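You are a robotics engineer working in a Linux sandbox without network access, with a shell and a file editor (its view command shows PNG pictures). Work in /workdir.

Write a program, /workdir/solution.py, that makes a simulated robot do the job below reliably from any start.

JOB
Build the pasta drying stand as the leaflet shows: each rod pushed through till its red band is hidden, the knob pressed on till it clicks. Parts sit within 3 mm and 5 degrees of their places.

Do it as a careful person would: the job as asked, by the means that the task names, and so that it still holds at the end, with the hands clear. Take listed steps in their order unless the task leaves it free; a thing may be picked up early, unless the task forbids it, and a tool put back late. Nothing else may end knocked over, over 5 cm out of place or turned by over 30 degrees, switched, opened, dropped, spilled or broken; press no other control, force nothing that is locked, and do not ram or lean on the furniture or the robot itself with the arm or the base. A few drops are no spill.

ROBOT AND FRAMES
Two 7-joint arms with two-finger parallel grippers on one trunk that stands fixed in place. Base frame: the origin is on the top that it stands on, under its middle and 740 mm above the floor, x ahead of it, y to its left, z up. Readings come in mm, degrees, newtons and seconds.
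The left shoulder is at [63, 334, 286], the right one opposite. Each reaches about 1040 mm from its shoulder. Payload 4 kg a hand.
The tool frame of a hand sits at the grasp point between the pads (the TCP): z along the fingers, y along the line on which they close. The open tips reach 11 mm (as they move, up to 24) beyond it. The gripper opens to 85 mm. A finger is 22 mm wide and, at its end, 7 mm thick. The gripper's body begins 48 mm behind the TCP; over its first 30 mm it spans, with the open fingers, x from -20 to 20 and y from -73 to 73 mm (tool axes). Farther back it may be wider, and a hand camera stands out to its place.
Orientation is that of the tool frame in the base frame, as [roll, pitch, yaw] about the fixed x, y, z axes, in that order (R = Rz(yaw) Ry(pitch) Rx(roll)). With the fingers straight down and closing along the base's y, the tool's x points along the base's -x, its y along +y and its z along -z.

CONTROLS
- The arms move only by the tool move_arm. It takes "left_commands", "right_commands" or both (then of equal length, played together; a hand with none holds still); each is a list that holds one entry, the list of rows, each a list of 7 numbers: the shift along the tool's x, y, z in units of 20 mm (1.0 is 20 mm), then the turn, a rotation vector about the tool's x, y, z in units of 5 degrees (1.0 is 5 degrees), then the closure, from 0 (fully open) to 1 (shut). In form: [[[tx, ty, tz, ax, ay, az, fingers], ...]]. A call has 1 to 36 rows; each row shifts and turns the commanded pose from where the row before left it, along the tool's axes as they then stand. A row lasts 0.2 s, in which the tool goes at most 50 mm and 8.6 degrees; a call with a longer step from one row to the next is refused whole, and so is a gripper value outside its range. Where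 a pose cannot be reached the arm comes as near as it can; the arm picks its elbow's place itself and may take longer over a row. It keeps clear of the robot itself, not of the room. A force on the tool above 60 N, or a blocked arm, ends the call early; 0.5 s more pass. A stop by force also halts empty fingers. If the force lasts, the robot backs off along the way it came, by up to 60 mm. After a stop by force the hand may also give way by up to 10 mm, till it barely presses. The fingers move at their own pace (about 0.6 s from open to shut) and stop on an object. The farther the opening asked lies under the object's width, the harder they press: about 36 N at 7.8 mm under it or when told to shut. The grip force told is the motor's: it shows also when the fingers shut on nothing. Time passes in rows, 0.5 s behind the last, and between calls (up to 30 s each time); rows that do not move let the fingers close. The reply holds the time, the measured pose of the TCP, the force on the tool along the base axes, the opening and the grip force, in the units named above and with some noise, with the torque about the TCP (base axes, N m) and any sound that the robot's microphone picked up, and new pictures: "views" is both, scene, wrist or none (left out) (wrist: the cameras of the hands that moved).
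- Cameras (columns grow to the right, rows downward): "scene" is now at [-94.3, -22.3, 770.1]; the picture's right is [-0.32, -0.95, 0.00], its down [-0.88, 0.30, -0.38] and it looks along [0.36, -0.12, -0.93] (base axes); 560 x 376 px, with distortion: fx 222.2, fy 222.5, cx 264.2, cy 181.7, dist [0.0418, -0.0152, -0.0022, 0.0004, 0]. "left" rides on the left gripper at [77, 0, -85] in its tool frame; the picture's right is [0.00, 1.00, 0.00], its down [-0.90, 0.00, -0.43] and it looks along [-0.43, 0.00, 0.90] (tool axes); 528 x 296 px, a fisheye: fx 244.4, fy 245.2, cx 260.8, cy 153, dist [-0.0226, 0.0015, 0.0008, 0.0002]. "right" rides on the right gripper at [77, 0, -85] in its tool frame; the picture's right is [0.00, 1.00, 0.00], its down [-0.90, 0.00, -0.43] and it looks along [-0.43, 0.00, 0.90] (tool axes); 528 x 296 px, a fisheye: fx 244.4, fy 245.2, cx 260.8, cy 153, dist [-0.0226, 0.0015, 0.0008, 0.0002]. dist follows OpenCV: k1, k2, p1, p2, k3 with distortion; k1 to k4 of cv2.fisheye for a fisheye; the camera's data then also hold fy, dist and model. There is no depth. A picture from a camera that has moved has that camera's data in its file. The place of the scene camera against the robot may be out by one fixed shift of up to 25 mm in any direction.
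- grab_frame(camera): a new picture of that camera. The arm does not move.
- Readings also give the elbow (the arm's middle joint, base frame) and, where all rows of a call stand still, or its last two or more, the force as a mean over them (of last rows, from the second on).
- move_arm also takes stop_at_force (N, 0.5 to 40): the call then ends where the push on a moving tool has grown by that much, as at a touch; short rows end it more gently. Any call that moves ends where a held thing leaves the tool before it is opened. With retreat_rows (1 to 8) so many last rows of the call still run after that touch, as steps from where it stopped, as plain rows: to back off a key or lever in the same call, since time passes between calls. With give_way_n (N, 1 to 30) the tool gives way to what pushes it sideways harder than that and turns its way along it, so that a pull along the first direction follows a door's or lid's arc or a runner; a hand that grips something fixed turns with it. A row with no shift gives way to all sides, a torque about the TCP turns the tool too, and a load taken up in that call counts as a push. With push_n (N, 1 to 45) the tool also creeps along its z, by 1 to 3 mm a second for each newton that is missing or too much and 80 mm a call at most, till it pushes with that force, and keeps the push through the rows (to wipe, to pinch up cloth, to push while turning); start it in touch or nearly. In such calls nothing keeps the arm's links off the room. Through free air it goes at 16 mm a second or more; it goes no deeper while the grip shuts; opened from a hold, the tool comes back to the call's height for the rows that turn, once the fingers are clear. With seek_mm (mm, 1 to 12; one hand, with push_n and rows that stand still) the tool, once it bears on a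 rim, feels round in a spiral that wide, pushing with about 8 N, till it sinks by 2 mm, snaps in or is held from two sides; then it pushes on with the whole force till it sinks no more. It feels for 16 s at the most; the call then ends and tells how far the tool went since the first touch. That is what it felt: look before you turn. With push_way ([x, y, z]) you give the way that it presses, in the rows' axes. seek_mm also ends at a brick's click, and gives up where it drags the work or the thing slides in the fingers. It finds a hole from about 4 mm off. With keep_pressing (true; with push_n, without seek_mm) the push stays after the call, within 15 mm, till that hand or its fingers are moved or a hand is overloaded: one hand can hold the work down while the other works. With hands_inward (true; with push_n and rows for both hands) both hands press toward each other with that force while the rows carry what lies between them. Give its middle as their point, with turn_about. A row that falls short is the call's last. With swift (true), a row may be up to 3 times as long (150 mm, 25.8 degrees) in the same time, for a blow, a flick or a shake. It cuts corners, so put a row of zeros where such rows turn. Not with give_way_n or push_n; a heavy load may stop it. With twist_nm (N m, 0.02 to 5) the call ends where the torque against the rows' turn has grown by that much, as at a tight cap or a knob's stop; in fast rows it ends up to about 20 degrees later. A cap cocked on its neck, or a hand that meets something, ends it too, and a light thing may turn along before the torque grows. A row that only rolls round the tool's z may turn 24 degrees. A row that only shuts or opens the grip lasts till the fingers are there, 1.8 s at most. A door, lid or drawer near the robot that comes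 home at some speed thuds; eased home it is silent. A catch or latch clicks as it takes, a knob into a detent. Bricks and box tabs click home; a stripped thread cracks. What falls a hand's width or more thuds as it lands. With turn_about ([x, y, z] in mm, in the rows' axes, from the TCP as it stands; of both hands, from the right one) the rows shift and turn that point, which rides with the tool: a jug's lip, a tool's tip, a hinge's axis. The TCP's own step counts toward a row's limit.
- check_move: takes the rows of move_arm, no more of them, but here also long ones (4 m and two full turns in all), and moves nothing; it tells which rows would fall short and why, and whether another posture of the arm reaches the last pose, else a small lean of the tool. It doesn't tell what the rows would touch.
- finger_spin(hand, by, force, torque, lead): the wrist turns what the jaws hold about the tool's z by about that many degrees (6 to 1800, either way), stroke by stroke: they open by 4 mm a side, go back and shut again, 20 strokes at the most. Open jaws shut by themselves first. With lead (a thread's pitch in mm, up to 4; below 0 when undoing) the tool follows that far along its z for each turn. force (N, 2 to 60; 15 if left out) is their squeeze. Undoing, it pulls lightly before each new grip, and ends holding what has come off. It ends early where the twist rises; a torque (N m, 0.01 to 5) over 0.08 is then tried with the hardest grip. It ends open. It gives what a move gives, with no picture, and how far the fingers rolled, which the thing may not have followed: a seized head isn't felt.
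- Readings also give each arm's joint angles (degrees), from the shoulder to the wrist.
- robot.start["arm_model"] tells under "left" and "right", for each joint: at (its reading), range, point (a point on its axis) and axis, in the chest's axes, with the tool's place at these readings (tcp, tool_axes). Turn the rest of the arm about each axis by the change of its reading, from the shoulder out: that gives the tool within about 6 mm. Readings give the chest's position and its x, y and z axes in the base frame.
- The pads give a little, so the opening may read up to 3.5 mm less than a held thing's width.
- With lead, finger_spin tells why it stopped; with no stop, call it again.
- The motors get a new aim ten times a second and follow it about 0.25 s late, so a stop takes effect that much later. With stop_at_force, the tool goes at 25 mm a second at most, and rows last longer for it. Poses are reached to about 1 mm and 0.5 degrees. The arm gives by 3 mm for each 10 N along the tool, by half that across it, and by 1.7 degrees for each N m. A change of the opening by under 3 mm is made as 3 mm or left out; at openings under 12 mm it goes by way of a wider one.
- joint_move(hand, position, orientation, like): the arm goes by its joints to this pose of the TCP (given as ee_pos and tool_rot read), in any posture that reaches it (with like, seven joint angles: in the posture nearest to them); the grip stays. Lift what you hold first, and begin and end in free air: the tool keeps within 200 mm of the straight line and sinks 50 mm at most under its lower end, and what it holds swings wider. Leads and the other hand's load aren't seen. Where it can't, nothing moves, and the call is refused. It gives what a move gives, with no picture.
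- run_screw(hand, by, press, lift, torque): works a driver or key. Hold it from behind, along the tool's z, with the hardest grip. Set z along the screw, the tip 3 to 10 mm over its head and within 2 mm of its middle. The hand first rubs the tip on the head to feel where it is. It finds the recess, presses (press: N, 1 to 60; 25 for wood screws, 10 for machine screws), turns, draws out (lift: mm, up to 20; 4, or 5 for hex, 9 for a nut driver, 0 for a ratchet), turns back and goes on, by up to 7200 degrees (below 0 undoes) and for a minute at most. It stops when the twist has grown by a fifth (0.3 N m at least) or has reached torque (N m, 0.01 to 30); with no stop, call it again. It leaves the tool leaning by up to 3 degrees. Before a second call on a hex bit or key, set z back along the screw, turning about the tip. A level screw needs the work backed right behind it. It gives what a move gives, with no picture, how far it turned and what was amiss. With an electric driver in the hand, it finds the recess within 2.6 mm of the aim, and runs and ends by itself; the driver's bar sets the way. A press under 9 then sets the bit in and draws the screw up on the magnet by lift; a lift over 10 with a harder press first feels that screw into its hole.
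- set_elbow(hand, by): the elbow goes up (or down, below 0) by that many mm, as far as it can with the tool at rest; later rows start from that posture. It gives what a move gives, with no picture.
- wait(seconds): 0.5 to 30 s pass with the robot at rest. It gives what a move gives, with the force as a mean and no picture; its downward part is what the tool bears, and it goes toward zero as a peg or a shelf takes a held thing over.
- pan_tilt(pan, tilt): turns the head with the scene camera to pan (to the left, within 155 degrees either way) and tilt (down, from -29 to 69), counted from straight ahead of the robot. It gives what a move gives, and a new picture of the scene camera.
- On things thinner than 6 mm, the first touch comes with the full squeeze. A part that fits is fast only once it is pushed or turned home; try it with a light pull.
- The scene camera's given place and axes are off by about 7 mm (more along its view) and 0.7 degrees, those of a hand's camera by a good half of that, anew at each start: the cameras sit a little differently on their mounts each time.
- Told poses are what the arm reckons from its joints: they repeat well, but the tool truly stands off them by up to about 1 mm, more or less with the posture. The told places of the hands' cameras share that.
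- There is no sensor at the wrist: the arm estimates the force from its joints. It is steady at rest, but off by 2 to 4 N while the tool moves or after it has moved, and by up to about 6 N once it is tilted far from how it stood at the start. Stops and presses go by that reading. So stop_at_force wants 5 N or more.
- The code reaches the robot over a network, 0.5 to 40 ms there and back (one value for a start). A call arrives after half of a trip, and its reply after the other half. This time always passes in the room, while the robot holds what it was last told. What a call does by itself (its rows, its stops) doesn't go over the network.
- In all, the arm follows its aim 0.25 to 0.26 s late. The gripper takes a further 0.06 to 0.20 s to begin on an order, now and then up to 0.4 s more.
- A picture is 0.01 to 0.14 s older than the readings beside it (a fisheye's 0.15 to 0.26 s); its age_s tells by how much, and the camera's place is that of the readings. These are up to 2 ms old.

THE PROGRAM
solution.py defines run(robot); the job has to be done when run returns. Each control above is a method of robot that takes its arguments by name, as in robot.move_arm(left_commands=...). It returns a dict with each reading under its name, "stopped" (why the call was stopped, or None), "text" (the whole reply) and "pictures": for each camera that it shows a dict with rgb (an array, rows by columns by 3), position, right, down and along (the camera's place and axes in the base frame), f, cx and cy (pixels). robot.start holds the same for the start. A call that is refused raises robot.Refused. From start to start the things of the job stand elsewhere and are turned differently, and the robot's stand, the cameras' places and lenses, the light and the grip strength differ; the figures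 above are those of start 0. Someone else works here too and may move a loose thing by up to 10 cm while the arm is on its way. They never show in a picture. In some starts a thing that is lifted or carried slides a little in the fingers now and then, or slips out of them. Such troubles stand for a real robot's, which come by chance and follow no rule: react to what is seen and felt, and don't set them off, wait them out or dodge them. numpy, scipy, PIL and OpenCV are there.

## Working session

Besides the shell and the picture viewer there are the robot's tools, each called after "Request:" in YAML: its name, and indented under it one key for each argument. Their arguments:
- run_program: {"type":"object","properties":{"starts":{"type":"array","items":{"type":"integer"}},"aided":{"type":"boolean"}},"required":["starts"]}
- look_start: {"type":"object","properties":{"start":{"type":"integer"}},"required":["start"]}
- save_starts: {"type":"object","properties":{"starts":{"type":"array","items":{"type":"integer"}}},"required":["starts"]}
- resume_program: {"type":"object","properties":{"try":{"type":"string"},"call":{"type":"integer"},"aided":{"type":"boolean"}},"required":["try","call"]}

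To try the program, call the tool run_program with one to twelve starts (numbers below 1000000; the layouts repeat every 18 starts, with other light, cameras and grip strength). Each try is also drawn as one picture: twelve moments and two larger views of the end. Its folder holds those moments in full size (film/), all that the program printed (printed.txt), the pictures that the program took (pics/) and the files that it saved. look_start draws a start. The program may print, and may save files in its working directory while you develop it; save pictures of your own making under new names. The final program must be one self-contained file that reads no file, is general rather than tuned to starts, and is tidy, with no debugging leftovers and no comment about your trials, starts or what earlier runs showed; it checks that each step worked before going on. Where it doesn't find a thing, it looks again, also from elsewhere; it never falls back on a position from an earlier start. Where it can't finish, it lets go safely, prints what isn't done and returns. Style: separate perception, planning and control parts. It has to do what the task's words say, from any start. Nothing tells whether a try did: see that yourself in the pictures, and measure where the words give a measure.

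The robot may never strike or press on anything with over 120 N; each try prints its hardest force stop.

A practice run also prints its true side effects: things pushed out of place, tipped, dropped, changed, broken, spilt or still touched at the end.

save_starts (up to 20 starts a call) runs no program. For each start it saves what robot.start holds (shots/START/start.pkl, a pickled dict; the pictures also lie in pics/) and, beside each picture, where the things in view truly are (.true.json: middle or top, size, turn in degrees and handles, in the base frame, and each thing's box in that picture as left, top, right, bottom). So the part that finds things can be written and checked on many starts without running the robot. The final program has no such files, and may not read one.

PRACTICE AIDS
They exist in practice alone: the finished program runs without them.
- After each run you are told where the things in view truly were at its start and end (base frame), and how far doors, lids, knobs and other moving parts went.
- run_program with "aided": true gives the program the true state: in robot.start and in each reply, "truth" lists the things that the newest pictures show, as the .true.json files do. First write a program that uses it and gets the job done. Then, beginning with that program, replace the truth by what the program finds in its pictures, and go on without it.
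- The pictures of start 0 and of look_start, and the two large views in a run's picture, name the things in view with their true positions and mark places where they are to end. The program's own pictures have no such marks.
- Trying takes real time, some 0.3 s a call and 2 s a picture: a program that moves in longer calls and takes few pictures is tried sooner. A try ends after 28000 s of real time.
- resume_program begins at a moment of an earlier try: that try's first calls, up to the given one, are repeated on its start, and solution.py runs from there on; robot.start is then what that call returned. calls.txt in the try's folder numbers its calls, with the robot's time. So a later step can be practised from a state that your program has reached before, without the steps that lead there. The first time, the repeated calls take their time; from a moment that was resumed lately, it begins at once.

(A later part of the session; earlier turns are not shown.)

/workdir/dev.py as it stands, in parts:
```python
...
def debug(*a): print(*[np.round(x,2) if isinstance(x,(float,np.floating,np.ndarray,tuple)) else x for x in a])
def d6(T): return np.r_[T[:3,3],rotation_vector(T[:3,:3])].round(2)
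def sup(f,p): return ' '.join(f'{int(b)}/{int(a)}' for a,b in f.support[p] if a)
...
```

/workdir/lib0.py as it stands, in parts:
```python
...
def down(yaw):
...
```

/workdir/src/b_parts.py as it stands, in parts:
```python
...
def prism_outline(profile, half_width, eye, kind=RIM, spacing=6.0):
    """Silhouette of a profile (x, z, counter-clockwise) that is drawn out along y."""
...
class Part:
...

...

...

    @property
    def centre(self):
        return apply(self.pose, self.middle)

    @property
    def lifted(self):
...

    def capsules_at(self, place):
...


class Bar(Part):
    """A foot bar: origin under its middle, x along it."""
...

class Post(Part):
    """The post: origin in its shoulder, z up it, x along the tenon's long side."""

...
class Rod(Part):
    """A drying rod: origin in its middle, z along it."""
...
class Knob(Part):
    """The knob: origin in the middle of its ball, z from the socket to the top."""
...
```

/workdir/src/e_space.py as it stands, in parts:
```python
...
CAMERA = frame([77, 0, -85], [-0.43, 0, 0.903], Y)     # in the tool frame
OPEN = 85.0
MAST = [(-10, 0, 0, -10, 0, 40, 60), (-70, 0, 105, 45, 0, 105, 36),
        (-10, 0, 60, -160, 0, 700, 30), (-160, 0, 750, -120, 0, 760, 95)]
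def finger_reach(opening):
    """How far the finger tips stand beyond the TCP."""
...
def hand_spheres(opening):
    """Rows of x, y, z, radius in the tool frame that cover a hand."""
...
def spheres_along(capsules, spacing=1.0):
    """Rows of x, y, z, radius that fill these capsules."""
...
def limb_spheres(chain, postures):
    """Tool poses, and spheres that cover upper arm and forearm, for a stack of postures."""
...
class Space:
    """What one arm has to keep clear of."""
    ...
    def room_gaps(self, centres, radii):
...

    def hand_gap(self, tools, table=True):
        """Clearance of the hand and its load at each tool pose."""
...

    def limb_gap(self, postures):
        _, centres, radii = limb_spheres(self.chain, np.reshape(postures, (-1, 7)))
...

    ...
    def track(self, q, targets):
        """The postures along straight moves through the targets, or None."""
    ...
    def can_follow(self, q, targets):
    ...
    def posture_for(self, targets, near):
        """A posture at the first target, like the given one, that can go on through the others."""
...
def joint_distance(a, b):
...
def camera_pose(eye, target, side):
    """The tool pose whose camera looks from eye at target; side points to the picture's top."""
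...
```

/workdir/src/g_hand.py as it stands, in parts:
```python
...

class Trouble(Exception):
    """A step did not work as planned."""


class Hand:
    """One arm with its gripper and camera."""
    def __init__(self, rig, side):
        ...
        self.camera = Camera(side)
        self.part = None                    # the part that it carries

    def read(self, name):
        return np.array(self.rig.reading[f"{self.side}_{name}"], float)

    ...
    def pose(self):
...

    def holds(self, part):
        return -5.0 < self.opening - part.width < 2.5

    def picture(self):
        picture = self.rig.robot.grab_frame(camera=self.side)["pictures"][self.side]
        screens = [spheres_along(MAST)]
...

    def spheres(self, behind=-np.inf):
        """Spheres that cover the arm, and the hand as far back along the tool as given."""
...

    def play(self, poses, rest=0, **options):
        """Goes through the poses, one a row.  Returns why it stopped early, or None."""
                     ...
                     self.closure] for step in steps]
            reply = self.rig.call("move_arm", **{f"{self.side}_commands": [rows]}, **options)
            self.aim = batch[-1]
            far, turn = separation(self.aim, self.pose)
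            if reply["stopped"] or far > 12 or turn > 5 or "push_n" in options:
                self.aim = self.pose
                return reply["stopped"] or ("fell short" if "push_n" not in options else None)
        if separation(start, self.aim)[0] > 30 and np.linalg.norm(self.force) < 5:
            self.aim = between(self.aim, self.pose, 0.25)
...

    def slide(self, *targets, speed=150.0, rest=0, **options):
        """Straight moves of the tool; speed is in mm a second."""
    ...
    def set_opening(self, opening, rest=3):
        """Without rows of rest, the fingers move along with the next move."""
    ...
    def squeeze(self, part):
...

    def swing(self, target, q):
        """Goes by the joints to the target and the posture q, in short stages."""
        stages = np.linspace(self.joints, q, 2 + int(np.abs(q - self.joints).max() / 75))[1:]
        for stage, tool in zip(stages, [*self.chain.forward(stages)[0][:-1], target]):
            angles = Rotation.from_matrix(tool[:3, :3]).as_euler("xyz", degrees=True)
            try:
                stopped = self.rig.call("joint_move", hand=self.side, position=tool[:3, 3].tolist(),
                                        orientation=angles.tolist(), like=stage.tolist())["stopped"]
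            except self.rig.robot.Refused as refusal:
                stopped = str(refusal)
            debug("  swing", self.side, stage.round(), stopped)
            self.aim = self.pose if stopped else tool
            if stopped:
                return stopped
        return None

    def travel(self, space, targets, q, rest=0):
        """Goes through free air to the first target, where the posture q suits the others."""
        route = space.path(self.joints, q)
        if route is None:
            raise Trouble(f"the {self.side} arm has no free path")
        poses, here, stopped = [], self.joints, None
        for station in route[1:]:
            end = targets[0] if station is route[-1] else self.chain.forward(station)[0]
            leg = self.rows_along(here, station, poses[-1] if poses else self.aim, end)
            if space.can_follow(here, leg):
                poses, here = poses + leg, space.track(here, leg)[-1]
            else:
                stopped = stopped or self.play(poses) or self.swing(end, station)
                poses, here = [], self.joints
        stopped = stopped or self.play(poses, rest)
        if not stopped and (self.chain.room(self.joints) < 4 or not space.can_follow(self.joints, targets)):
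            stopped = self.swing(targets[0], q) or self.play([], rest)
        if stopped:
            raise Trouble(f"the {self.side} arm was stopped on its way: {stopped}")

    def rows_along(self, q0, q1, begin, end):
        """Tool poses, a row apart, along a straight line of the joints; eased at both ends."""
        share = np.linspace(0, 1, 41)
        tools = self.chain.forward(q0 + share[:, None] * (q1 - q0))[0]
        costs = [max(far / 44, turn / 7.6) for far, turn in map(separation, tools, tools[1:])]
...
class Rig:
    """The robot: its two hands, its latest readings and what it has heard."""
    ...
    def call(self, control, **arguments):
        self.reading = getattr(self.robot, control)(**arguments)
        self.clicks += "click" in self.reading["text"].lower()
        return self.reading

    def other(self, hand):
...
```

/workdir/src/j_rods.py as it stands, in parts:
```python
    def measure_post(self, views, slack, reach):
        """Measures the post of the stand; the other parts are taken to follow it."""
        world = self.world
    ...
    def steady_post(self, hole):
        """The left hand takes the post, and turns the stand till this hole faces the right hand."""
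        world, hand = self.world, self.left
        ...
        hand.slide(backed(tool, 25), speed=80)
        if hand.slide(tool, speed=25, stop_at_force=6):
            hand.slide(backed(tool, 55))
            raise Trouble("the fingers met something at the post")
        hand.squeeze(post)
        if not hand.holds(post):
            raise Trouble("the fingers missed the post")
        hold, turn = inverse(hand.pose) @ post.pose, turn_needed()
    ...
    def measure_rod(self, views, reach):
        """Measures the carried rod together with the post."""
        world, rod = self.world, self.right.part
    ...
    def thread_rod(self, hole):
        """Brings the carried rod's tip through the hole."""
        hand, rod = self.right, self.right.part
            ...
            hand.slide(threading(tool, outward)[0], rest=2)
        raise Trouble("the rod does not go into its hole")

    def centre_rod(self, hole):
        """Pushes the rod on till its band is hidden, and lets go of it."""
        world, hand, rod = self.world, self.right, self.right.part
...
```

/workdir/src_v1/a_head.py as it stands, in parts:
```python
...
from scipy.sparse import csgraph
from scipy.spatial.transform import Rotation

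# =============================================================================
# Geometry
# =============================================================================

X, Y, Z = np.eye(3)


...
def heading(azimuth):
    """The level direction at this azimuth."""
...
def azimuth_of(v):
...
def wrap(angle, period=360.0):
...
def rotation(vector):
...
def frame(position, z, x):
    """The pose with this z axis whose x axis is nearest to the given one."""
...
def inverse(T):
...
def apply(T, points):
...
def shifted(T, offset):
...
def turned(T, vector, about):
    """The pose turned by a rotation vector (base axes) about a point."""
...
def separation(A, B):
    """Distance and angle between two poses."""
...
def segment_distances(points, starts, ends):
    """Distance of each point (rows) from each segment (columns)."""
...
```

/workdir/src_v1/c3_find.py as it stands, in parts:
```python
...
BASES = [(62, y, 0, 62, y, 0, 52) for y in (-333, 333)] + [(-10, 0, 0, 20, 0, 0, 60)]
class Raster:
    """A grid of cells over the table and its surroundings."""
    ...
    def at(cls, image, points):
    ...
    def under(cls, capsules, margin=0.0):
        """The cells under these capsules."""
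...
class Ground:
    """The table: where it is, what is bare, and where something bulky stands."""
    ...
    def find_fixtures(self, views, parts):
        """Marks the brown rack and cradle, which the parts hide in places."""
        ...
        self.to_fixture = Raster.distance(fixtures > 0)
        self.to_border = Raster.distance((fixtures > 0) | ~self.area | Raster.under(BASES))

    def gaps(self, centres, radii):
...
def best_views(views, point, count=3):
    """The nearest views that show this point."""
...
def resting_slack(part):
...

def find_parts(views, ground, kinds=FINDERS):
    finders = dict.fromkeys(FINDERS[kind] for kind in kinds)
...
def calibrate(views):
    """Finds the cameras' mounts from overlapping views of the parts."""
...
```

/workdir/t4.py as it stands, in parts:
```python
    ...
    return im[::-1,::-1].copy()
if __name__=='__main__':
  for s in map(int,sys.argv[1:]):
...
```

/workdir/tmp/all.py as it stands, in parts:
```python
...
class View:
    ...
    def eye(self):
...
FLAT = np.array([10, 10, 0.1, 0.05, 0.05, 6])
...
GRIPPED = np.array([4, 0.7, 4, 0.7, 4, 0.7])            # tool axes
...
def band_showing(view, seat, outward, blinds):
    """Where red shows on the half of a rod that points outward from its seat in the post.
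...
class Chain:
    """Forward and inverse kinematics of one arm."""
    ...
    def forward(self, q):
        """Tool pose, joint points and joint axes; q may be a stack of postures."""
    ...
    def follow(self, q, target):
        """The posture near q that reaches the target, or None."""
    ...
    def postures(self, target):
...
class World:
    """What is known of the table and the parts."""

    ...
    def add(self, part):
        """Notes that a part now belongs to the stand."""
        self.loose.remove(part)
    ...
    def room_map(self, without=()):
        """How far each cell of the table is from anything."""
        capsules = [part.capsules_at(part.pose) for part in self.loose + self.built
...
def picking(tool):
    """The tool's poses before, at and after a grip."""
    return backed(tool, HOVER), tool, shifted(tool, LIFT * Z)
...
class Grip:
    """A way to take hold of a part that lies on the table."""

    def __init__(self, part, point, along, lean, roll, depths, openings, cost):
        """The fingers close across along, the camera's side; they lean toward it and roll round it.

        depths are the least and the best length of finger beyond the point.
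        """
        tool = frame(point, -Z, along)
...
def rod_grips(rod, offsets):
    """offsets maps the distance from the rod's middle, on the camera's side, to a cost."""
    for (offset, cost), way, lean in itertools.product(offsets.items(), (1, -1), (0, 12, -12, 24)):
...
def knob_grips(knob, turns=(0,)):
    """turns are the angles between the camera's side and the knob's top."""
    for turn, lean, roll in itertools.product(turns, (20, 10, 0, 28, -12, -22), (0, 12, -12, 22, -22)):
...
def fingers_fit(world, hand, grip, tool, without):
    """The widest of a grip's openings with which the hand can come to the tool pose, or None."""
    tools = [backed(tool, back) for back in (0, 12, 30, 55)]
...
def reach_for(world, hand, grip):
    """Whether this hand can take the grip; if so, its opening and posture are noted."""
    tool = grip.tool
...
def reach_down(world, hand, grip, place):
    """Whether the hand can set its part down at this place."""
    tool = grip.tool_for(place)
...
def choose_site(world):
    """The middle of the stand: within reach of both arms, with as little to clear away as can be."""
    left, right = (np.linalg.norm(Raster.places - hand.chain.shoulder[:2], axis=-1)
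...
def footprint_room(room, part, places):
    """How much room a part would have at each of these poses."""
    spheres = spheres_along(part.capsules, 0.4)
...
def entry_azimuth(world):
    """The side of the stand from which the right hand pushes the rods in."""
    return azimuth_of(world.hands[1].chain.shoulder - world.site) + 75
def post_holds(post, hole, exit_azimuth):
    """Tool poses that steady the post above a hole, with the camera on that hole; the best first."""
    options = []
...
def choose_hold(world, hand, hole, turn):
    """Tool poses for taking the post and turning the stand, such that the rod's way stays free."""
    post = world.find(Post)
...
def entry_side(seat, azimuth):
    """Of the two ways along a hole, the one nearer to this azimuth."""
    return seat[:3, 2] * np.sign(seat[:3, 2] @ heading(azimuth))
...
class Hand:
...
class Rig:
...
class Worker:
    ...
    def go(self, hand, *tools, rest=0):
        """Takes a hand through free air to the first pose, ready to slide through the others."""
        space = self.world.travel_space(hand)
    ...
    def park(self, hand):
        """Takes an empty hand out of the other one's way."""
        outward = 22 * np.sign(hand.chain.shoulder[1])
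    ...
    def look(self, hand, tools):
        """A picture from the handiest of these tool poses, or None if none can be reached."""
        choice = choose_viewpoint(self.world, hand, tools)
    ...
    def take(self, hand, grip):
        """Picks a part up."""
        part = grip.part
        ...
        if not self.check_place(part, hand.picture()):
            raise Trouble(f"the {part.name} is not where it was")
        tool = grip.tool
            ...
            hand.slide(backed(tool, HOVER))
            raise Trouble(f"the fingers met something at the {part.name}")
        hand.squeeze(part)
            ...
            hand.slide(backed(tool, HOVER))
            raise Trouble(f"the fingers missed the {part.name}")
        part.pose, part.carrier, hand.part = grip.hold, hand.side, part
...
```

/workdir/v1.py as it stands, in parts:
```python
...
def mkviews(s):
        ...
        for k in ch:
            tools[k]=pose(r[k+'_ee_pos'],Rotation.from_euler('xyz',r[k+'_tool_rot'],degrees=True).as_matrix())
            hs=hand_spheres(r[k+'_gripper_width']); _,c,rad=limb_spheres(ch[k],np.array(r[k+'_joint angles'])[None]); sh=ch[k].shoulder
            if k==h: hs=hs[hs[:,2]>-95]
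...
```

```bash
cd /workdir && cat > solution.py <<'EOF'
exec(open('/workdir/dev.py').read())
def run(robot):
    job=Builder(robot); L,R=job.hands
    def jm(q):
        q=np.array(q,float); T=L.chain.forward(q)[0]; t0=job.rig.reading['time']
        try:
            r=job.rig.call('joint_move',hand='left',position=T[:3,3].tolist(),orientation=Rotation.from_matrix(T[:3,:3]).as_euler('xyz',degrees=True).tolist(),like=q.tolist())
            debug(q.astype(int),T[:3,3].round(),'->',L.joints.round(),round(r['time']-t0,1),r['stopped'])
        except robot.Refused as e: debug(q.astype(int),T[:3,3].round(),str(e)[:30])
    for q in [(20,20,0,80,0,60,100),(20,20,0,80,0,100,100),(20,20,0,80,0,108,100),(20,20,0,80,0,112,100),(20,20,0,80,0,115,100),(20,20,0,80,0,60,170),(20,20,0,80,0,60,173),
              (20,20,0,80,0,-60,100),(20,20,0,80,90,-60,0),(20,20,0,80,0,60,-100),(20,-10,0,140,0,-20,-100),(20,-10,0,143,0,-20,-100),(20,20,0,80,0,60,100),(3,57,-51,59,-59,100,100),(3,67,-51,59,-59,111,100),(20,20,0,80,0,60,100),(-40,20,0,80,0,60,100),(50,20,0,80,0,60,100)]:
        jm(q)
EOF
```

```text
(no output)
```

Request:
run_program:
  starts: [2]

```text
start 2: the program ran to its end; ended at 58 s after 18 calls; force stops 0; side effects: none; picture: runs/020_start2/film.png
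truly, at the start (base frame, mm): lower foot bar middle [248.0, -190.0, 15.0], turned 75.0 degrees; upper foot bar middle [216.0, 62.0, 15.0], turned 170.0 degrees; drilled post middle [319.0, 162.0, 27.0], turned 90.0 degrees; drying rod middle [325.0, -657.0, 18.0], turned 180.0 degrees; drying rod middle [325.0, -626.0, 18.0], turned -180.0 degrees; drying rod middle [325.0, -597.0, 18.0], turned -180.0 degrees; drying rod middle [325.0, -568.0, 18.0], turned -180.0 degrees; drying rod middle [325.0, -541.0, 18.0], turned 180.0 degrees; drying rod middle [325.0, -512.0, 18.0], turned 180.0 degrees; drying rod middle [325.0, -483.0, 18.0], turned 180.0 degrees; drying rod middle [326.0, -734.0, 6.0], turned -6.0 degrees; drying rod middle [440.0, -312.0, 6.0], turned 67.0 degrees; acorn knob middle [455.0, -64.0, 17.0], turned 45.0 degrees; leaflet middle [-26.0, -618.0, 133.0], turned 103.0 degrees
truly, at the end (base frame, mm): lower foot bar middle [248.0, -190.0, 15.0], turned 75.0 degrees; upper foot bar middle [216.0, 62.0, 15.0], turned 170.0 degrees; drilled post middle [319.0, 162.0, 27.0], turned 90.0 degrees; drying rod middle [325.0, -657.0, 18.0], turned 180.0 degrees; drying rod middle [325.0, -626.0, 18.0], turned -180.0 degrees; drying rod middle [325.0, -597.0, 18.0], turned -180.0 degrees; drying rod middle [325.0, -568.0, 18.0], turned -180.0 degrees; drying rod middle [325.0, -541.0, 18.0], turned 180.0 degrees; drying rod middle [325.0, -512.0, 18.0], turned 180.0 degrees; drying rod middle [325.0, -483.0, 18.0], turned 180.0 degrees; drying rod middle [326.0, -734.0, 6.0], turned -6.0 degrees; drying rod middle [440.0, -312.0, 6.0], turned 67.0 degrees; acorn knob middle [455.0, -64.0, 17.0], turned 45.0 degrees; leaflet middle [-26.0, -618.0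, 133.0], turned 103.0 degrees
[ 20  20   0  80   0  60 100] [585. 137. 336.] -> [ 19.  20.  -1.  80.   0.  60. 100.] 2.8 None
[ 20  20   0  80   0 100 100] [386. 210. 336.] -> [ 18.  20.  -3.  80.   1. 100.  99.] 2.7 None
[ 20  20   0  80   0 108 100] [349. 223. 354.] -> [ 18.  20.  -3.  80.   0. 108.  99.] 1.1 None
[ 20  20   0  80   0 112 100] [332. 230. 364.] -> [ 18.  20.  -3.  80.   0. 112.  99.] 0.9 None
[ 20  20   0  80   0 115 100] [319. 234. 373.] -> [ 18.  20.  -3.  80.   0. 115.  99.] 0.9 None
[ 20  20   0  80   0  60 170] [585. 137. 336.] -> [ 18.  20.  -2.  80.   1.  60. 169.] 4.2 None
[ 20  20   0  80   0  60 173] [585. 137. 336.] -> [ 18.  20.  -3.  80.   1.  60. 172.] 0.8 None
[ 20  20   0  80   0 -60 100] [672. 106. 864.] -> [ 20.  20.  -0.  80.   0. -60. 100.] 6.8 None
[ 20  20   0  80  90 -60   0] [ 537. -130.  600.] -> [ 21.  20.   2.  80.  90. -60.  -0.] 5.7 None
[  20   20    0   80    0   60 -100] [585. 137. 336.] -> [  21.   20.    1.   80.   -0.   60. -100.] 7.6 None
[  20  -10    0  140    0  -20 -100] [490. 172. 393.] -> [ 23. -10.   2. 140.  -2. -20. -98.] 4.7 None
[  20  -10    0  143    0  -20 -100] [475. 178. 365.] -> [ 23. -10.   3. 143.  -1. -20. -99.] 0.8 None
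[ 20  20   0  80   0  60 100] [585. 137. 336.] -> [18. 20. -3. 80.  2. 60. 99.] 10.7 None
[  3  57 -51  59 -59 100 100] [380. -85. 533.] it found no way there; nothing
[  3  67 -51  59 -59 111 100] [391. -35. 483.] it found no way there; nothing
[ 20  20   0  80   0  60 100] [585. 137. 336.] -> [18. 20. -3. 80.  2. 60. 99.] 0.7 None
[-40  20   0  80   0  60 100] [489. 688. 336.] -> [-40.  20.   1.  80.  -1.  60. 101.] 3.4 None
[ 50  20   0  80   0  60 100] [419. -99. 336.] -> [49. 20. -2. 80.  1. 60. 99.] 4.6 None
```

```bash
cd /workdir && cat > solution.py <<'EOF'
exec(open('/workdir/dev.py').read())
def run(robot):
    job=Builder(robot); L,R=job.hands
    def jm(q,like=True):
        q=np.array(q,float); T,P,_=L.chain.forward(q); t0=job.rig.reading['time']
        try:
            r=job.rig.call('joint_move',hand='left',position=T[:3,3].tolist(),orientation=Rotation.from_matrix(T[:3,:3]).as_euler('xyz',degrees=True).tolist(),**({'like':q.tolist()} if like else {}))
            debug(q.astype(int),T[:3,3].round(),P[5].round(),'->',L.joints.round(),round(r['time']-t0,1),r['stopped'])
        except robot.Refused as e: debug(q.astype(int),T[:3,3].round(),P[5].round(),str(e)[:90])
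    for q in [(20,20,0,80,0,60,100),(10,40,-30,70,-30,60,100),(3,57,-51,59,-30,60,100),(3,57,-51,59,-59,60,100),(3,57,-51,59,-59,80,100),(3,57,-51,59,-59,90,100),(3,57,-51,59,-59,100,100),(3,67,-51,59,-59,111,100),(20,20,0,80,0,60,100)]:
        jm(q)
    jm((3,57,-51,59,-59,100,100),False)
    jm((3,67,-51,59,-59,111,100),False)
EOF
```

```text
(no output)
```

Request:
run_program:
  starts: [2]

```text
start 2: the program ran to its end; ended at 18 s after 11 calls; force stops 0; side effects: none; picture: runs/021_start2/film.png
truly, at the start (base frame, mm): lower foot bar middle [248.0, -190.0, 15.0], turned 75.0 degrees; upper foot bar middle [216.0, 62.0, 15.0], turned 170.0 degrees; drilled post middle [319.0, 162.0, 27.0], turned 90.0 degrees; drying rod middle [325.0, -657.0, 18.0], turned 180.0 degrees; drying rod middle [325.0, -626.0, 18.0], turned -180.0 degrees; drying rod middle [325.0, -597.0, 18.0], turned -180.0 degrees; drying rod middle [325.0, -568.0, 18.0], turned -180.0 degrees; drying rod middle [325.0, -541.0, 18.0], turned 180.0 degrees; drying rod middle [325.0, -512.0, 18.0], turned 180.0 degrees; drying rod middle [325.0, -483.0, 18.0], turned 180.0 degrees; drying rod middle [326.0, -734.0, 6.0], turned -6.0 degrees; drying rod middle [440.0, -312.0, 6.0], turned 67.0 degrees; acorn knob middle [455.0, -64.0, 17.0], turned 45.0 degrees; leaflet middle [-26.0, -618.0, 133.0], turned 103.0 degrees
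truly, at the end (base frame, mm): lower foot bar middle [248.0, -190.0, 15.0], turned 75.0 degrees; upper foot bar middle [216.0, 62.0, 15.0], turned 170.0 degrees; drilled post middle [319.0, 162.0, 27.0], turned 90.0 degrees; drying rod middle [325.0, -657.0, 18.0], turned 180.0 degrees; drying rod middle [325.0, -626.0, 18.0], turned -180.0 degrees; drying rod middle [325.0, -597.0, 18.0], turned -180.0 degrees; drying rod middle [325.0, -568.0, 18.0], turned -180.0 degrees; drying rod middle [325.0, -541.0, 18.0], turned 180.0 degrees; drying rod middle [325.0, -512.0, 18.0], turned 180.0 degrees; drying rod middle [325.0, -483.0, 18.0], turned 180.0 degrees; drying rod middle [326.0, -734.0, 6.0], turned -6.0 degrees; drying rod middle [440.0, -312.0, 6.0], turned 67.0 degrees; acorn knob middle [455.0, -64.0, 17.0], turned 45.0 degrees; leaflet middle [-26.0, -618.0, 133.0], turned 103.0 degrees
[ 20  20   0  80   0  60 100] [585. 137. 336.] [486. 174. 627.] -> [ 19.  20.  -1.  80.   1.  60. 100.] 2.8 None
[ 10  40 -30  70 -30  60 100] [ 509. -131.  322.] [557.  93. 531.] -> [ 10.  40. -30.  70. -30.  60. 100.] 2.2 None
[  3  57 -51  59 -30  60 100] [ 539. -182.  359.] [624.  94. 470.] -> [  3.  57. -52.  59. -30.  60. 100.] 1.6 None
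[  3  57 -51  59 -59  60 100] [ 549. -205.  491.] [624.  94. 470.] -> [  3.  57. -52.  59. -58.  59. 100.] 2.1 None
[  3  57 -51  59 -59  80 100] [ 454. -160.  515.] [624.  94. 470.] -> [  2.  58. -53.  59. -58.  79. 100.] 1.8 None
[  3  57 -51  59 -59  90 100] [ 414. -126.  525.] [624.  94. 470.] -> [  2.  57. -52.  59. -58.  89. 100.] 1.2 None
[  3  57 -51  59 -59 100 100] [380. -85. 533.] [624.  94. 470.] -> [  3.  57. -52.  59. -58. 100.  99.] 1.2 None
[  3  67 -51  59 -59 111 100] [391. -35. 483.] [647.  93. 367.] -> [  2.  68. -53.  59. -58. 110. 100.] 1.2 None
[ 20  20   0  80   0  60 100] [585. 137. 336.] [486. 174. 627.] -> [ 18.  20.  -2.  80.   0.  60. 100.] 3.8 None
[  3  57 -51  59 -59 100 100] [380. -85. 533.] [624.  94. 470.] it found no way there; nothing moved
[  3  67 -51  59 -59 111 100] [391. -35. 483.] [647.  93. 367.] it found no way there; nothing moved
```

```bash
cd /workdir && rm src/i_post.py src/j_rods.py src/k_knob.py && python3 - <<'EOF'
p='src/g_hand.py'; s=open(p).read()
old=s[s.index("    def swing("):s.index("    def rows_along(")]
new='''    def swing(self, target, q):
        """Goes by the joints to the target and the posture q, in shorter stages where refused."""
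        stride = 80.0
        for _ in range(30):
            share = min(1.0, stride / (np.abs(q - self.joints).max() + 1e-6))
            stage = self.joints + share * (q - self.joints)
            tool = target if share == 1 else self.chain.forward(stage)[0]
            angles = Rotation.from_matrix(tool[:3, :3]).as_euler("xyz", degrees=True)
            try:
                stopped = self.rig.call("joint_move", hand=self.side, position=tool[:3, 3].tolist(),
                                        orientation=angles.tolist(), like=stage.tolist())["stopped"]
            except self.rig.robot.Refused:
                debug("  refused", self.side, stage.round(), stride)
                stride = min(stride, np.abs(q - self.joints).max()) / 2.5
                if stride < 4:
                    break
                continue
            debug("  swing", self.side, stage.round(), stopped)
            self.aim = self.pose if stopped else tool
            if stopped or share == 1:
                return stopped
        return "it found no way"

    def travel(self, space, route, targets, rest=0):
        """Follows a route of postures to the first target, ready to slide through the others."""
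        poses, here, stopped = [], self.joints, None
        for station in route[1:]:
            end = targets[0] if station is route[-1] else self.chain.forward(station)[0]
            leg = self.rows_along(here, station, poses[-1] if poses else self.aim, end)
            if space.can_follow(here, leg):
                poses, here = poses + leg, space.track(here, leg)[-1]
            else:
                stopped = stopped or self.play(poses) or self.swing(end, station)
                poses, here = [], self.joints
        stopped = stopped or self.play(poses, rest)
        if not stopped and (self.chain.room(self.joints) < 4 or not space.can_follow(self.joints, targets)):
            stopped = self.swing(targets[0], route[-1]) or self.play([], rest)
        if stopped:
            raise Trouble(f"the {self.side} arm was stopped on its way ({stopped})")

'''
s=s.replace(old,new)
s=s.replace("        self.part = None                    # the part that it carries\n","        self.part = None                    # the part that it carries\n        self.origin = None                  # the tool pose at which it took that part\n        self.steadying = False              # whether it holds the stand\n")
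s=s.replace('''    def holds(self, part):''','''    @property
    def busy(self):
        return bool(self.part or self.steadying)

    def holds(self, part):''')
s=s.replace('''            if reply["stopped"] or far > 12 or turn > 5 or "push_n" in options:
                self.aim = self.pose
                return reply["stopped"] or ("fell short" if "push_n" not in options else None)
''','''            if reply["stopped"] or far > 14 or turn > 6:
                debug("  stop", self.side, reply["stopped"], far, turn, self.force, self.opening, reply["time"])
                self.aim = self.pose
                return reply["stopped"] or "it fell short"
''')
s=s.replace('''        self.clicks += "click" in self.reading["text"].lower()
''','''        self.clicks += "click" in self.reading["text"].lower()
        debug_reply(self.reading)
''')
open(p,'w').write(s)

p='dev.py'; s=open(p).read()
s=s.replace("def d6(T)","""def debug_reply(r):
    for l in r['text'].split('\\n'):
        if any(k in l.lower() for k in ('sound','click','thud','heard','crack')): print('  HEARD',l[:150],r['time'])
def d6(T)""")
open(p,'w').write(s)

p='src/c3_find.py'; s=open(p).read()
s=s.replace('''        self.to_border = Raster.distance((fixtures > 0) | ~self.area | Raster.under(BASES))
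''','''        cradle = [part.capsules_at(part.pose)[0] for part in parts if isinstance(part, Post)]
        self.to_border = Raster.distance((fixtures > 0) | ~self.area | Raster.under(BASES)
                                         | Raster.under(cradle, 8))
''')
open(p,'w').write(s)
EOF
cat > src/f_plan.py <<'EOF'

# =============================================================================
# Planning: what is known
# =============================================================================

HOVER = 90.0            # how far back from a grip the hand takes its last look
LIFT = 65.0             # how far a part is lifted before it is carried off
SWEEP = 140.0           # radius that the feet need when the stand is turned
CANOPY = 235.0          # radius within which the stand's rods hinder an upright hand
HOLD_OPENING = 58.0     # of the hand that comes to steady the post

HALF_TURN = pose(axes=rotation(180 * Z))
UPPER_ON_LOWER = pose(axes=rotation(90 * Z))
POST_ON_LOWER = pose(Bar.HEIGHT * Z)
KNOB_ON_POST = pose((Post.LENGTH + Knob.DEPTH) * Z)


class World:
    """What is known of the table and the parts."""

    def __init__(self, hands):
        self.hands = hands
        self.ground = Ground()
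        self.loose = []         # parts that lie about or are being carried
        self.built = []         # parts of the stand, in the leaflet's order
        self.site = None        # where the stand is built
        self.tried = []         # tool poses of the grips tried in the present step

    def all_of(self, kind):
        return [part for part in self.loose + self.built if isinstance(part, kind)]

    def the(self, kind):
        if not self.all_of(kind):
            raise Trouble(f"the {kind.name} cannot be found")
        return self.all_of(kind)[0]

    def add(self, part):
        """Notes that a part now belongs to the stand."""
        self.loose.remove(part)
        self.built.append(part)

    def move_stand(self, member, place):
        motion = place @ inverse(member.pose)
        for part in self.built:
            part.pose = motion @ part.pose

    def settle_stand(self):
        """Notes that the stand, with no hand on it, is upright and has its parts in place."""
        post = self.the(Post)
        lower = frame(post.pose[:3, 3] * [1, 1, 0], Z, post.pose[:3, 0])
        upright = lower @ POST_ON_LOWER
        places = [lower, lower @ UPPER_ON_LOWER, upright, *(upright @ hole for hole in Post.holes),
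                  upright @ KNOB_ON_POST]
        for part, place in zip(self.built, places):
            part.pose = place
        post.filled = min(len(self.built) - 3, len(Post.holes))

    def capsules(self, without=()):
        """Capsules that cover the parts which no hand carries."""
        return np.vstack([np.zeros((0, 7))] + [part.capsules_at(part.pose) for part in self.loose + self.built
                                               if not part.carrier and part not in without])

    def space(self, hand, opening=None, without=(), alone=False):
        """The space of a hand; alone leaves out the other arm, which can be moved away."""
        other = next(other for other in self.hands if other is not hand)
        spheres = other.column() if alone and not other.busy else other.spheres()
        capsules = [self.capsules(without), np.hstack([spheres[:, :3], spheres])]
        if other.part:
            capsules.append(other.part.capsules_at(other.pose @ other.part.pose))
        load = hand.part.capsules_at(hand.part.pose) if hand.part and hand.part not in without else ()
        return Space(hand.chain, np.vstack(capsules), self.ground,
                     hand.opening if opening is None else opening, load)

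    def room_map(self, without=()):
        """How far each cell of the table is from anything."""
        return np.minimum(self.ground.to_border, Raster.distance(Raster.under(self.capsules(without))))


# =============================================================================
# Planning: grips
# =============================================================================

def backed(tool, distance):
    return tool @ pose(-distance * Z)


def picking(tool):
    """The tool's poses before, at and after a grip."""
    return backed(tool, HOVER), tool, shifted(tool, LIFT * Z)


def placing(tool):
    """The tool's poses before, at and after setting a part down."""
    return shifted(tool, LIFT * Z), tool, backed(tool, 60)


class Grip:
    """A way to take hold of a part that lies on the table."""

    def __init__(self, part, point, along, lean, roll, depths, openings, cost):
        """The fingers close across along, the camera's side; they lean toward it and roll round it.

        depths are the least and the best length of finger beyond the point.
        """
        tool = frame(point, -Z, along)
        tool = turned(tool, roll * tool[:3, 0], point) @ pose(axes=rotation(-lean * Y))
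        corners = [(x, side * (opening / 2 + rim), finger_reach(opening))
                   for x in (-8, 8) for side in (-1, 1) for rim in (0, 6)
                   for opening in (part.width, max(openings))]
        tool = backed(tool, finger_reach(part.width) - depths[1])
        rise = max(0.0, (apply(tool, corners)[:, 2].min() - 1.3) / tool[2, 2])
        self.possible = depths[1] - rise >= depths[0]
        self.hold = inverse(backed(tool, rise)) @ part.pose     # the part in the tool frame
        self.part, self.openings, self.cost = part, openings, cost + 0.5 * rise
        self.opening = self.posture = None

    @property
    def tool(self):
        return self.tool_for(self.part.pose)

    def tool_for(self, place):
        return place @ inverse(self.hold)


def bar_grips(bar, offsets):
    """offsets maps the distance from the bar's middle, on the camera's side, to a cost."""
    for (offset, cost), way, lean in itertools.product(offsets.items(), (1, -1), (0, 12, -12, 24, -24)):
        along = way * bar.pose[:3, 0]
        yield Grip(bar, bar.centre + offset * along, along, lean, 0, (6, 11), (74, 66, 60),
                   cost + 0.6 * abs(lean))


def post_grips(post, ways=(1,)):
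    """The camera is on the side of the holes for way 1, and of the tenon for way -1."""
    for height, way, lean, roll in itertools.product((135, 115, 155), ways, (0, 12, -12, 24),
                                                     (0, 12, -12, 24, -24)):
        yield Grip(post, apply(post.pose, height * Z), way * post.pose[:3, 2], lean, roll, (10, 19),
                   (62, 54, 48), 0.15 * abs(height - 135) + 0.3 * abs(lean) + 0.4 * abs(roll))


def rod_grips(rod, offsets):
    """offsets maps the distance from the rod's middle, on the camera's side, to a cost."""
    for (offset, cost), way, lean in itertools.product(offsets.items(), (1, -1), (0, 12, -12, 24)):
        along = way * rod.pose[:3, 2]
        yield Grip(rod, rod.centre + offset * along, along, lean, 0, (3.5, 13), (36, 29, 23),
                   cost + 0.8 * abs(lean))


def knob_grips(knob, turns):
    """turns are the angles between the camera's side and the knob's top."""
    top = knob.pose[:3, 2]
    for turn, lean, roll in itertools.product(turns, (20, 10, 0, 28, -12, -22), (0, 12, -12, 22, -22)):
        way = 1 if abs(turn) < 90 else -1
        yield Grip(knob, knob.centre, heading(azimuth_of(top) + turn), way * lean, roll, (8, 14),
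                   (60, 52, 44), 0.3 * abs(lean - 15) + 0.6 * abs(roll) + 0.05 * abs(turn))


def assembly_grips(part):
    """The grips with which a part can be put into the stand."""
    if isinstance(part, Bar):
        return bar_grips(part, {-44: 0, -62: 5, 44: 30 if isinstance(part, UpperBar) else 2})
    if isinstance(part, Rod):
        return rod_grips(part, {128: 0, 115: 6})
    return post_grips(part) if isinstance(part, Post) else knob_grips(part, (0, 180))


def carrying_grips(part):
    """The grips with which a part can be moved about the table."""
    if isinstance(part, Bar):
        return bar_grips(part, {-44: 0, 44: 2, -70: 6, 70: 8})
    if isinstance(part, Rod):
        return rod_grips(part, {-45: 0, 45: 3, 85: 6, -85: 6, 125: 9})
    return post_grips(part, (1, -1)) if isinstance(part, Post) else knob_grips(part, (0, 180, 40, -40, 140, -140))


def fingers_fit(world, hand, grip, tool, without):
    """The widest of a grip's openings with which the hand can come to the tool pose, or None."""
    tools = [backed(tool, back) for back in (0, 12, 30, 55)]
    for margin in (5.0, 1.5):
        for opening in grip.openings:
            space = world.space(hand, opening, without, alone=True)
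            if space.hand_gap(tools, table=False).min() > margin:
                return opening
    return None


def reach_for(world, hand, grip):
    """Whether this hand can take the grip; if so, its opening and posture are noted."""
    tool = grip.tool
    grip.opening = fingers_fit(world, hand, grip, tool, [grip.part])
    space = world.space(hand, OPEN, [grip.part], alone=True)
    if grip.opening is None or space.hand_gap([backed(tool, HOVER), shifted(tool, LIFT * Z)]).min() < 8:
        return False
    grip.posture = space.posture_for(picking(tool), hand.joints)
    return grip.posture is not None


def reach_down(world, hand, grip, place):
    """Whether the hand can set its part down at this place."""
    tool = grip.tool_for(place)
    if next(hand.chain.postures(tool), None) is None:
        return False
    touched = [grip.part] + [part for part in world.built if isinstance(part, Post)]
    space = world.space(hand, without=[grip.part], alone=True)
    if fingers_fit(world, hand, grip, tool, touched) is None:
        return False
    posture = space.posture_for(placing(tool), grip.posture)
    return posture is not None and hand.chain.room(posture) > 7


def plan_carry(world, hands, grips, places=(None,)):
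    """The cheapest hand, grip and place for a part, or None; the best places come first."""
    options = []
    for hand, grip in itertools.product(hands, list(grips)):
        first = next(hand.chain.postures(grip.tool), None) if grip.possible else None
        if first is not None:
            strain = (0.04 * abs(first[6]) + 0.3 * max(0, 25 - hand.chain.room(first))
                      + 0.1 * max(0, 45 - abs(first[3])))
            tried = sum(far < 25 and turn < 18 for far, turn in
                        (separation(grip.tool, tool) for tool in world.tried))
            options.append((grip.cost + strain + 8 * tried, hand, grip))
    for _, hand, grip in sorted(options, key=lambda option: option[0])[:70]:
        if reach_for(world, hand, grip):
            for place in places:
                if place is None or reach_down(world, hand, grip, place):
                    return hand, grip, place
    return None


# =============================================================================
# Planning: places
# =============================================================================

def choose_site(world):
    """The middle of the stand: within reach of both arms, with as little to clear away as can be."""
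    left, right = (np.linalg.norm(Raster.places - hand.chain.shoulder[:2], axis=-1)
                   for hand in world.hands)
    ahead = Raster.places[..., 0]
    cost = 0.08 * np.abs(left - 1.45 * right) + 0.06 * np.abs(ahead - 310)
    cost += 2.0 * np.maximum(SWEEP + 12 - world.ground.to_border, 0)
    cost += 30.0 * np.maximum(SWEEP - world.ground.to_border, 0)
    cost += 3.0 * (np.maximum(left - 600, 0) + np.maximum(350 - left, 0) + np.maximum(right - 480, 0)
                   + np.maximum(260 - right, 0) + np.maximum(240 - ahead, 0))
    for part in world.loose:
        gap = Raster.distance(Raster.under(part.capsules_at(part.pose)))
        if isinstance(part, (Rod, Knob)):
            cost += 30 * (gap < keep_off(part) + 3)
        elif isinstance(part, UpperBar):
            cost += 0.4 * np.maximum(100 - gap, 0)
    return np.r_[Raster.places[np.unravel_index(cost.argmin(), cost.shape)], 0.0]


def keep_off(part):
    """How far from the stand's middle a waiting part has to lie."""
    return CANOPY - Knob.RADIUS if isinstance(part, Knob) else SWEEP + 4


def gap_to_site(world, part):
    capsules = part.capsules_at(part.pose)
    return (segment_distances(world.site, capsules[:, :3], capsules[:, 3:6]) - capsules[:, 6]).min()


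def footprint_room(room, part, places):
    """How much room a part would have at each of these poses."""
    spheres = spheres_along(part.capsules, 0.4)
    places = np.asarray(places)
    centres = spheres[:, :3] @ places[:, :3, :3].transpose(0, 2, 1) + places[:, None, :3, 3]
    return (Raster.at(room, centres) - spheres[:, 3]).min(1)


def lower_bar_places(world, bar):
    """Poses of the lower bar at the site that suit the post's hand and leave room for the upper bar."""
    best = azimuth_of(world.site - world.hands[0].chain.shoulder) + 32
    places = np.array([frame(world.site, Z, heading(best + turn + half))
                       for turn in (0, -10, 10, -20, 20, -30) for half in (0, 180)])
    upper = world.the(UpperBar)
    fits = ((footprint_room(world.room_map([bar]), bar, places) > 6)
            & (footprint_room(world.room_map([bar, upper]), bar, places @ UPPER_ON_LOWER) > 3))
    return list(places[fits])


def assembly_places(world, part):
    """The poses in the stand that a part may take."""
    if isinstance(part, LowerBar):
        return lower_bar_places(world, part)
    if isinstance(part, Knob):
        seat = world.the(Post).pose @ KNOB_ON_POST
        return [seat @ pose(axes=rotation(turn * Z)) for turn in range(0, 360, 15)]
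    seat = world.the(LowerBar).pose @ (UPPER_ON_LOWER if isinstance(part, UpperBar) else POST_ON_LOWER)
    return [seat, seat @ HALF_TURN]


def plan_assembly(world, parts):
    """Hand, grip and place for putting one of these like parts into the stand, or None."""
    grips = [grip for part in parts for grip in assembly_grips(part)]
    if isinstance(parts[0], Rod):
        return plan_carry(world, world.hands[1:], grips)
    return plan_carry(world, world.hands, grips, assembly_places(world, parts[0]))


def lying_flat(part):
    """The part's pose when it lies on the bare table at the origin, turned as it is now."""
    if isinstance(part, Bar):
        return frame((0, 0, 0), Z, part.pose[:3, 0])
    axis = part.pose[:3, 2]
    if abs(axis[2]) > 0.8:
        return frame(Knob.DEPTH * Z, Z, part.pose[:3, 0])
    flat = frame((0, 0, 0), axis * [1, 1, 0], part.pose[:3, 0])
    return shifted(flat, part.width / 2 * Z - apply(flat, part.middle))


def spare_places(world, part):
    """Free places on the table, off the stand's site, where a part can wait; the best first."""
    from_site = np.linalg.norm(Raster.places - world.site[:2], axis=-1) - keep_off(part) + 6
    room = np.minimum(world.room_map([part]), from_site)
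    cells = Raster.places[::4, ::4][room[::4, ::4] > part.width / 2 + 10]
    turns = np.arange(-180, 180, 45 if isinstance(part, Knob) else 10)
    places = np.tile([pose(axes=rotation(turn * Z)) @ lying_flat(part) for turn in turns], (len(cells), 1, 1))
    places[:, :2, 3] += np.repeat(cells, len(turns), axis=0)
    clear = footprint_room(room, part, places)
    middles = np.repeat(cells, len(turns), axis=0)
    hands = world.hands[1:] if isinstance(part, Rod) else world.hands
    reach = np.min([np.abs(np.linalg.norm(middles - hand.chain.shoulder[:2], axis=1) - 370)
                    for hand in hands], axis=0)
    cost = (0.03 * np.linalg.norm(middles - part.centre[:2], axis=1) + 0.03 * np.abs(np.tile(turns, len(cells)))
            + np.maximum(28 - clear, 0) + 0.15 * np.maximum(reach - 130, 0)
            + 0.3 * np.maximum(170 - middles[:, 0], 0)
            + 0.4 * np.maximum(70 - Raster.at(Raster.distance(~world.ground.top), middles), 0))
    chosen = []
    for place in places[clear > 9][np.argsort(cost[clear > 9])[:4000]]:
        if all(far > 45 or turn > 35 for far, turn in (separation(place, other) for other in chosen)):
            chosen.append(place)
            yield place


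def handy(world, part, place):
    """Whether the part could be taken from this place once the stand is up."""
    lying, part.pose = part.pose, place
    grips = [grip for grip in assembly_grips(part) if grip.cost < 12
             and (isinstance(part, Bar) or np.linalg.norm((grip.tool[:3, 3] - world.site)[:2]) > CANOPY)]
    places = assembly_places(world, part) if isinstance(part, Post) and len(world.built) == 2 else (None,)
    plan = plan_carry(world, world.hands[1:] if isinstance(part, Rod) else world.hands, grips, places)
    part.pose = lying
    return plan is not None


def plan_aside(world, part):
    """Hand, grip and place for moving a part to where it is handy, or None."""
    places = (place for place in itertools.islice(spare_places(world, part), 80) if handy(world, part, place))
    for _ in range(5):
        plan = plan_carry(world, world.hands, carrying_grips(part), list(itertools.islice(places, 4)))
        if plan:
            return plan
    return None


# =============================================================================
# Planning: viewpoints
# =============================================================================

# Survey views as eye, target and azimuth of the picture's top, for the left and the right hand.
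SURVEY = ([((270, 130, 450), (220, 130, 0), -172), ((300, 290, 380), (260, 300, 0), -90),
           ((400, 230, 360), (270, 210, 0), 0)],
          [((270, -570, 450), (230, -570, 0), -178), ((330, -280, 380), (260, -230, 0), -90),
           ((400, -430, 360), (260, -430, 0), 0)])


def viewpoints(target, azimuths, elevations, distances):
    """Tool poses whose camera looks at the target, the likeliest first."""
    for distance, elevation, azimuth, roll in itertools.product(distances, elevations, azimuths,
                                                                (0, 180, 90, -90)):
        way = np.cos(np.radians(elevation)) * heading(azimuth) + np.sin(np.radians(elevation)) * Z
        yield camera_pose(target + distance * way, target, rotation(roll * way) @ -heading(azimuth))


def viewpoints_like(eye, target, azimuth):
    """The tool pose for a survey view, and others that can stand in for it."""
    for rise, shift, turn in itertools.product((0, 80, 160), (0 * X, 90 * X, 90 * Y, -90 * Y), (0, 90, -90)):
        yield camera_pose(eye + rise * Z + shift, target, heading(azimuth + turn))


def choose_viewpoint(world, hand, tools, keenness):
    """A free one of these tool poses, or None; keenness weighs their order against the arm's way."""
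    space = world.space(hand, alone=True)
    tools = np.array(list(tools)).reshape(-1, 4, 4)
    options = []
    for rank, tool in enumerate(tools[space.hand_gap(tools) > 22]):
        if options and keenness * rank > min(cost for cost, _ in options):
            break
        q = next(hand.chain.postures(tool), None)
        if q is not None and space.limb_gap(q)[0] > 22:
            options.append((joint_distance(q, hand.joints) + 4 * max(0, 20 - hand.chain.room(q))
                            + keenness * rank, tool))
    return min(options, key=lambda option: option[0])[1] if options else None


def parking_poses(hand):
    """Tool poses in which a hand is out of the other one's way."""
    for azimuth, reach, height in itertools.product((22, 45), (400, 500), (260, 400)):
        way = heading(azimuth * np.sign(hand.chain.shoulder[1]))
        yield frame(hand.chain.shoulder * [1, 1, 0] + reach * way + height * Z, -Z, way)


# =============================================================================
# Planning: threading the rods
# =============================================================================

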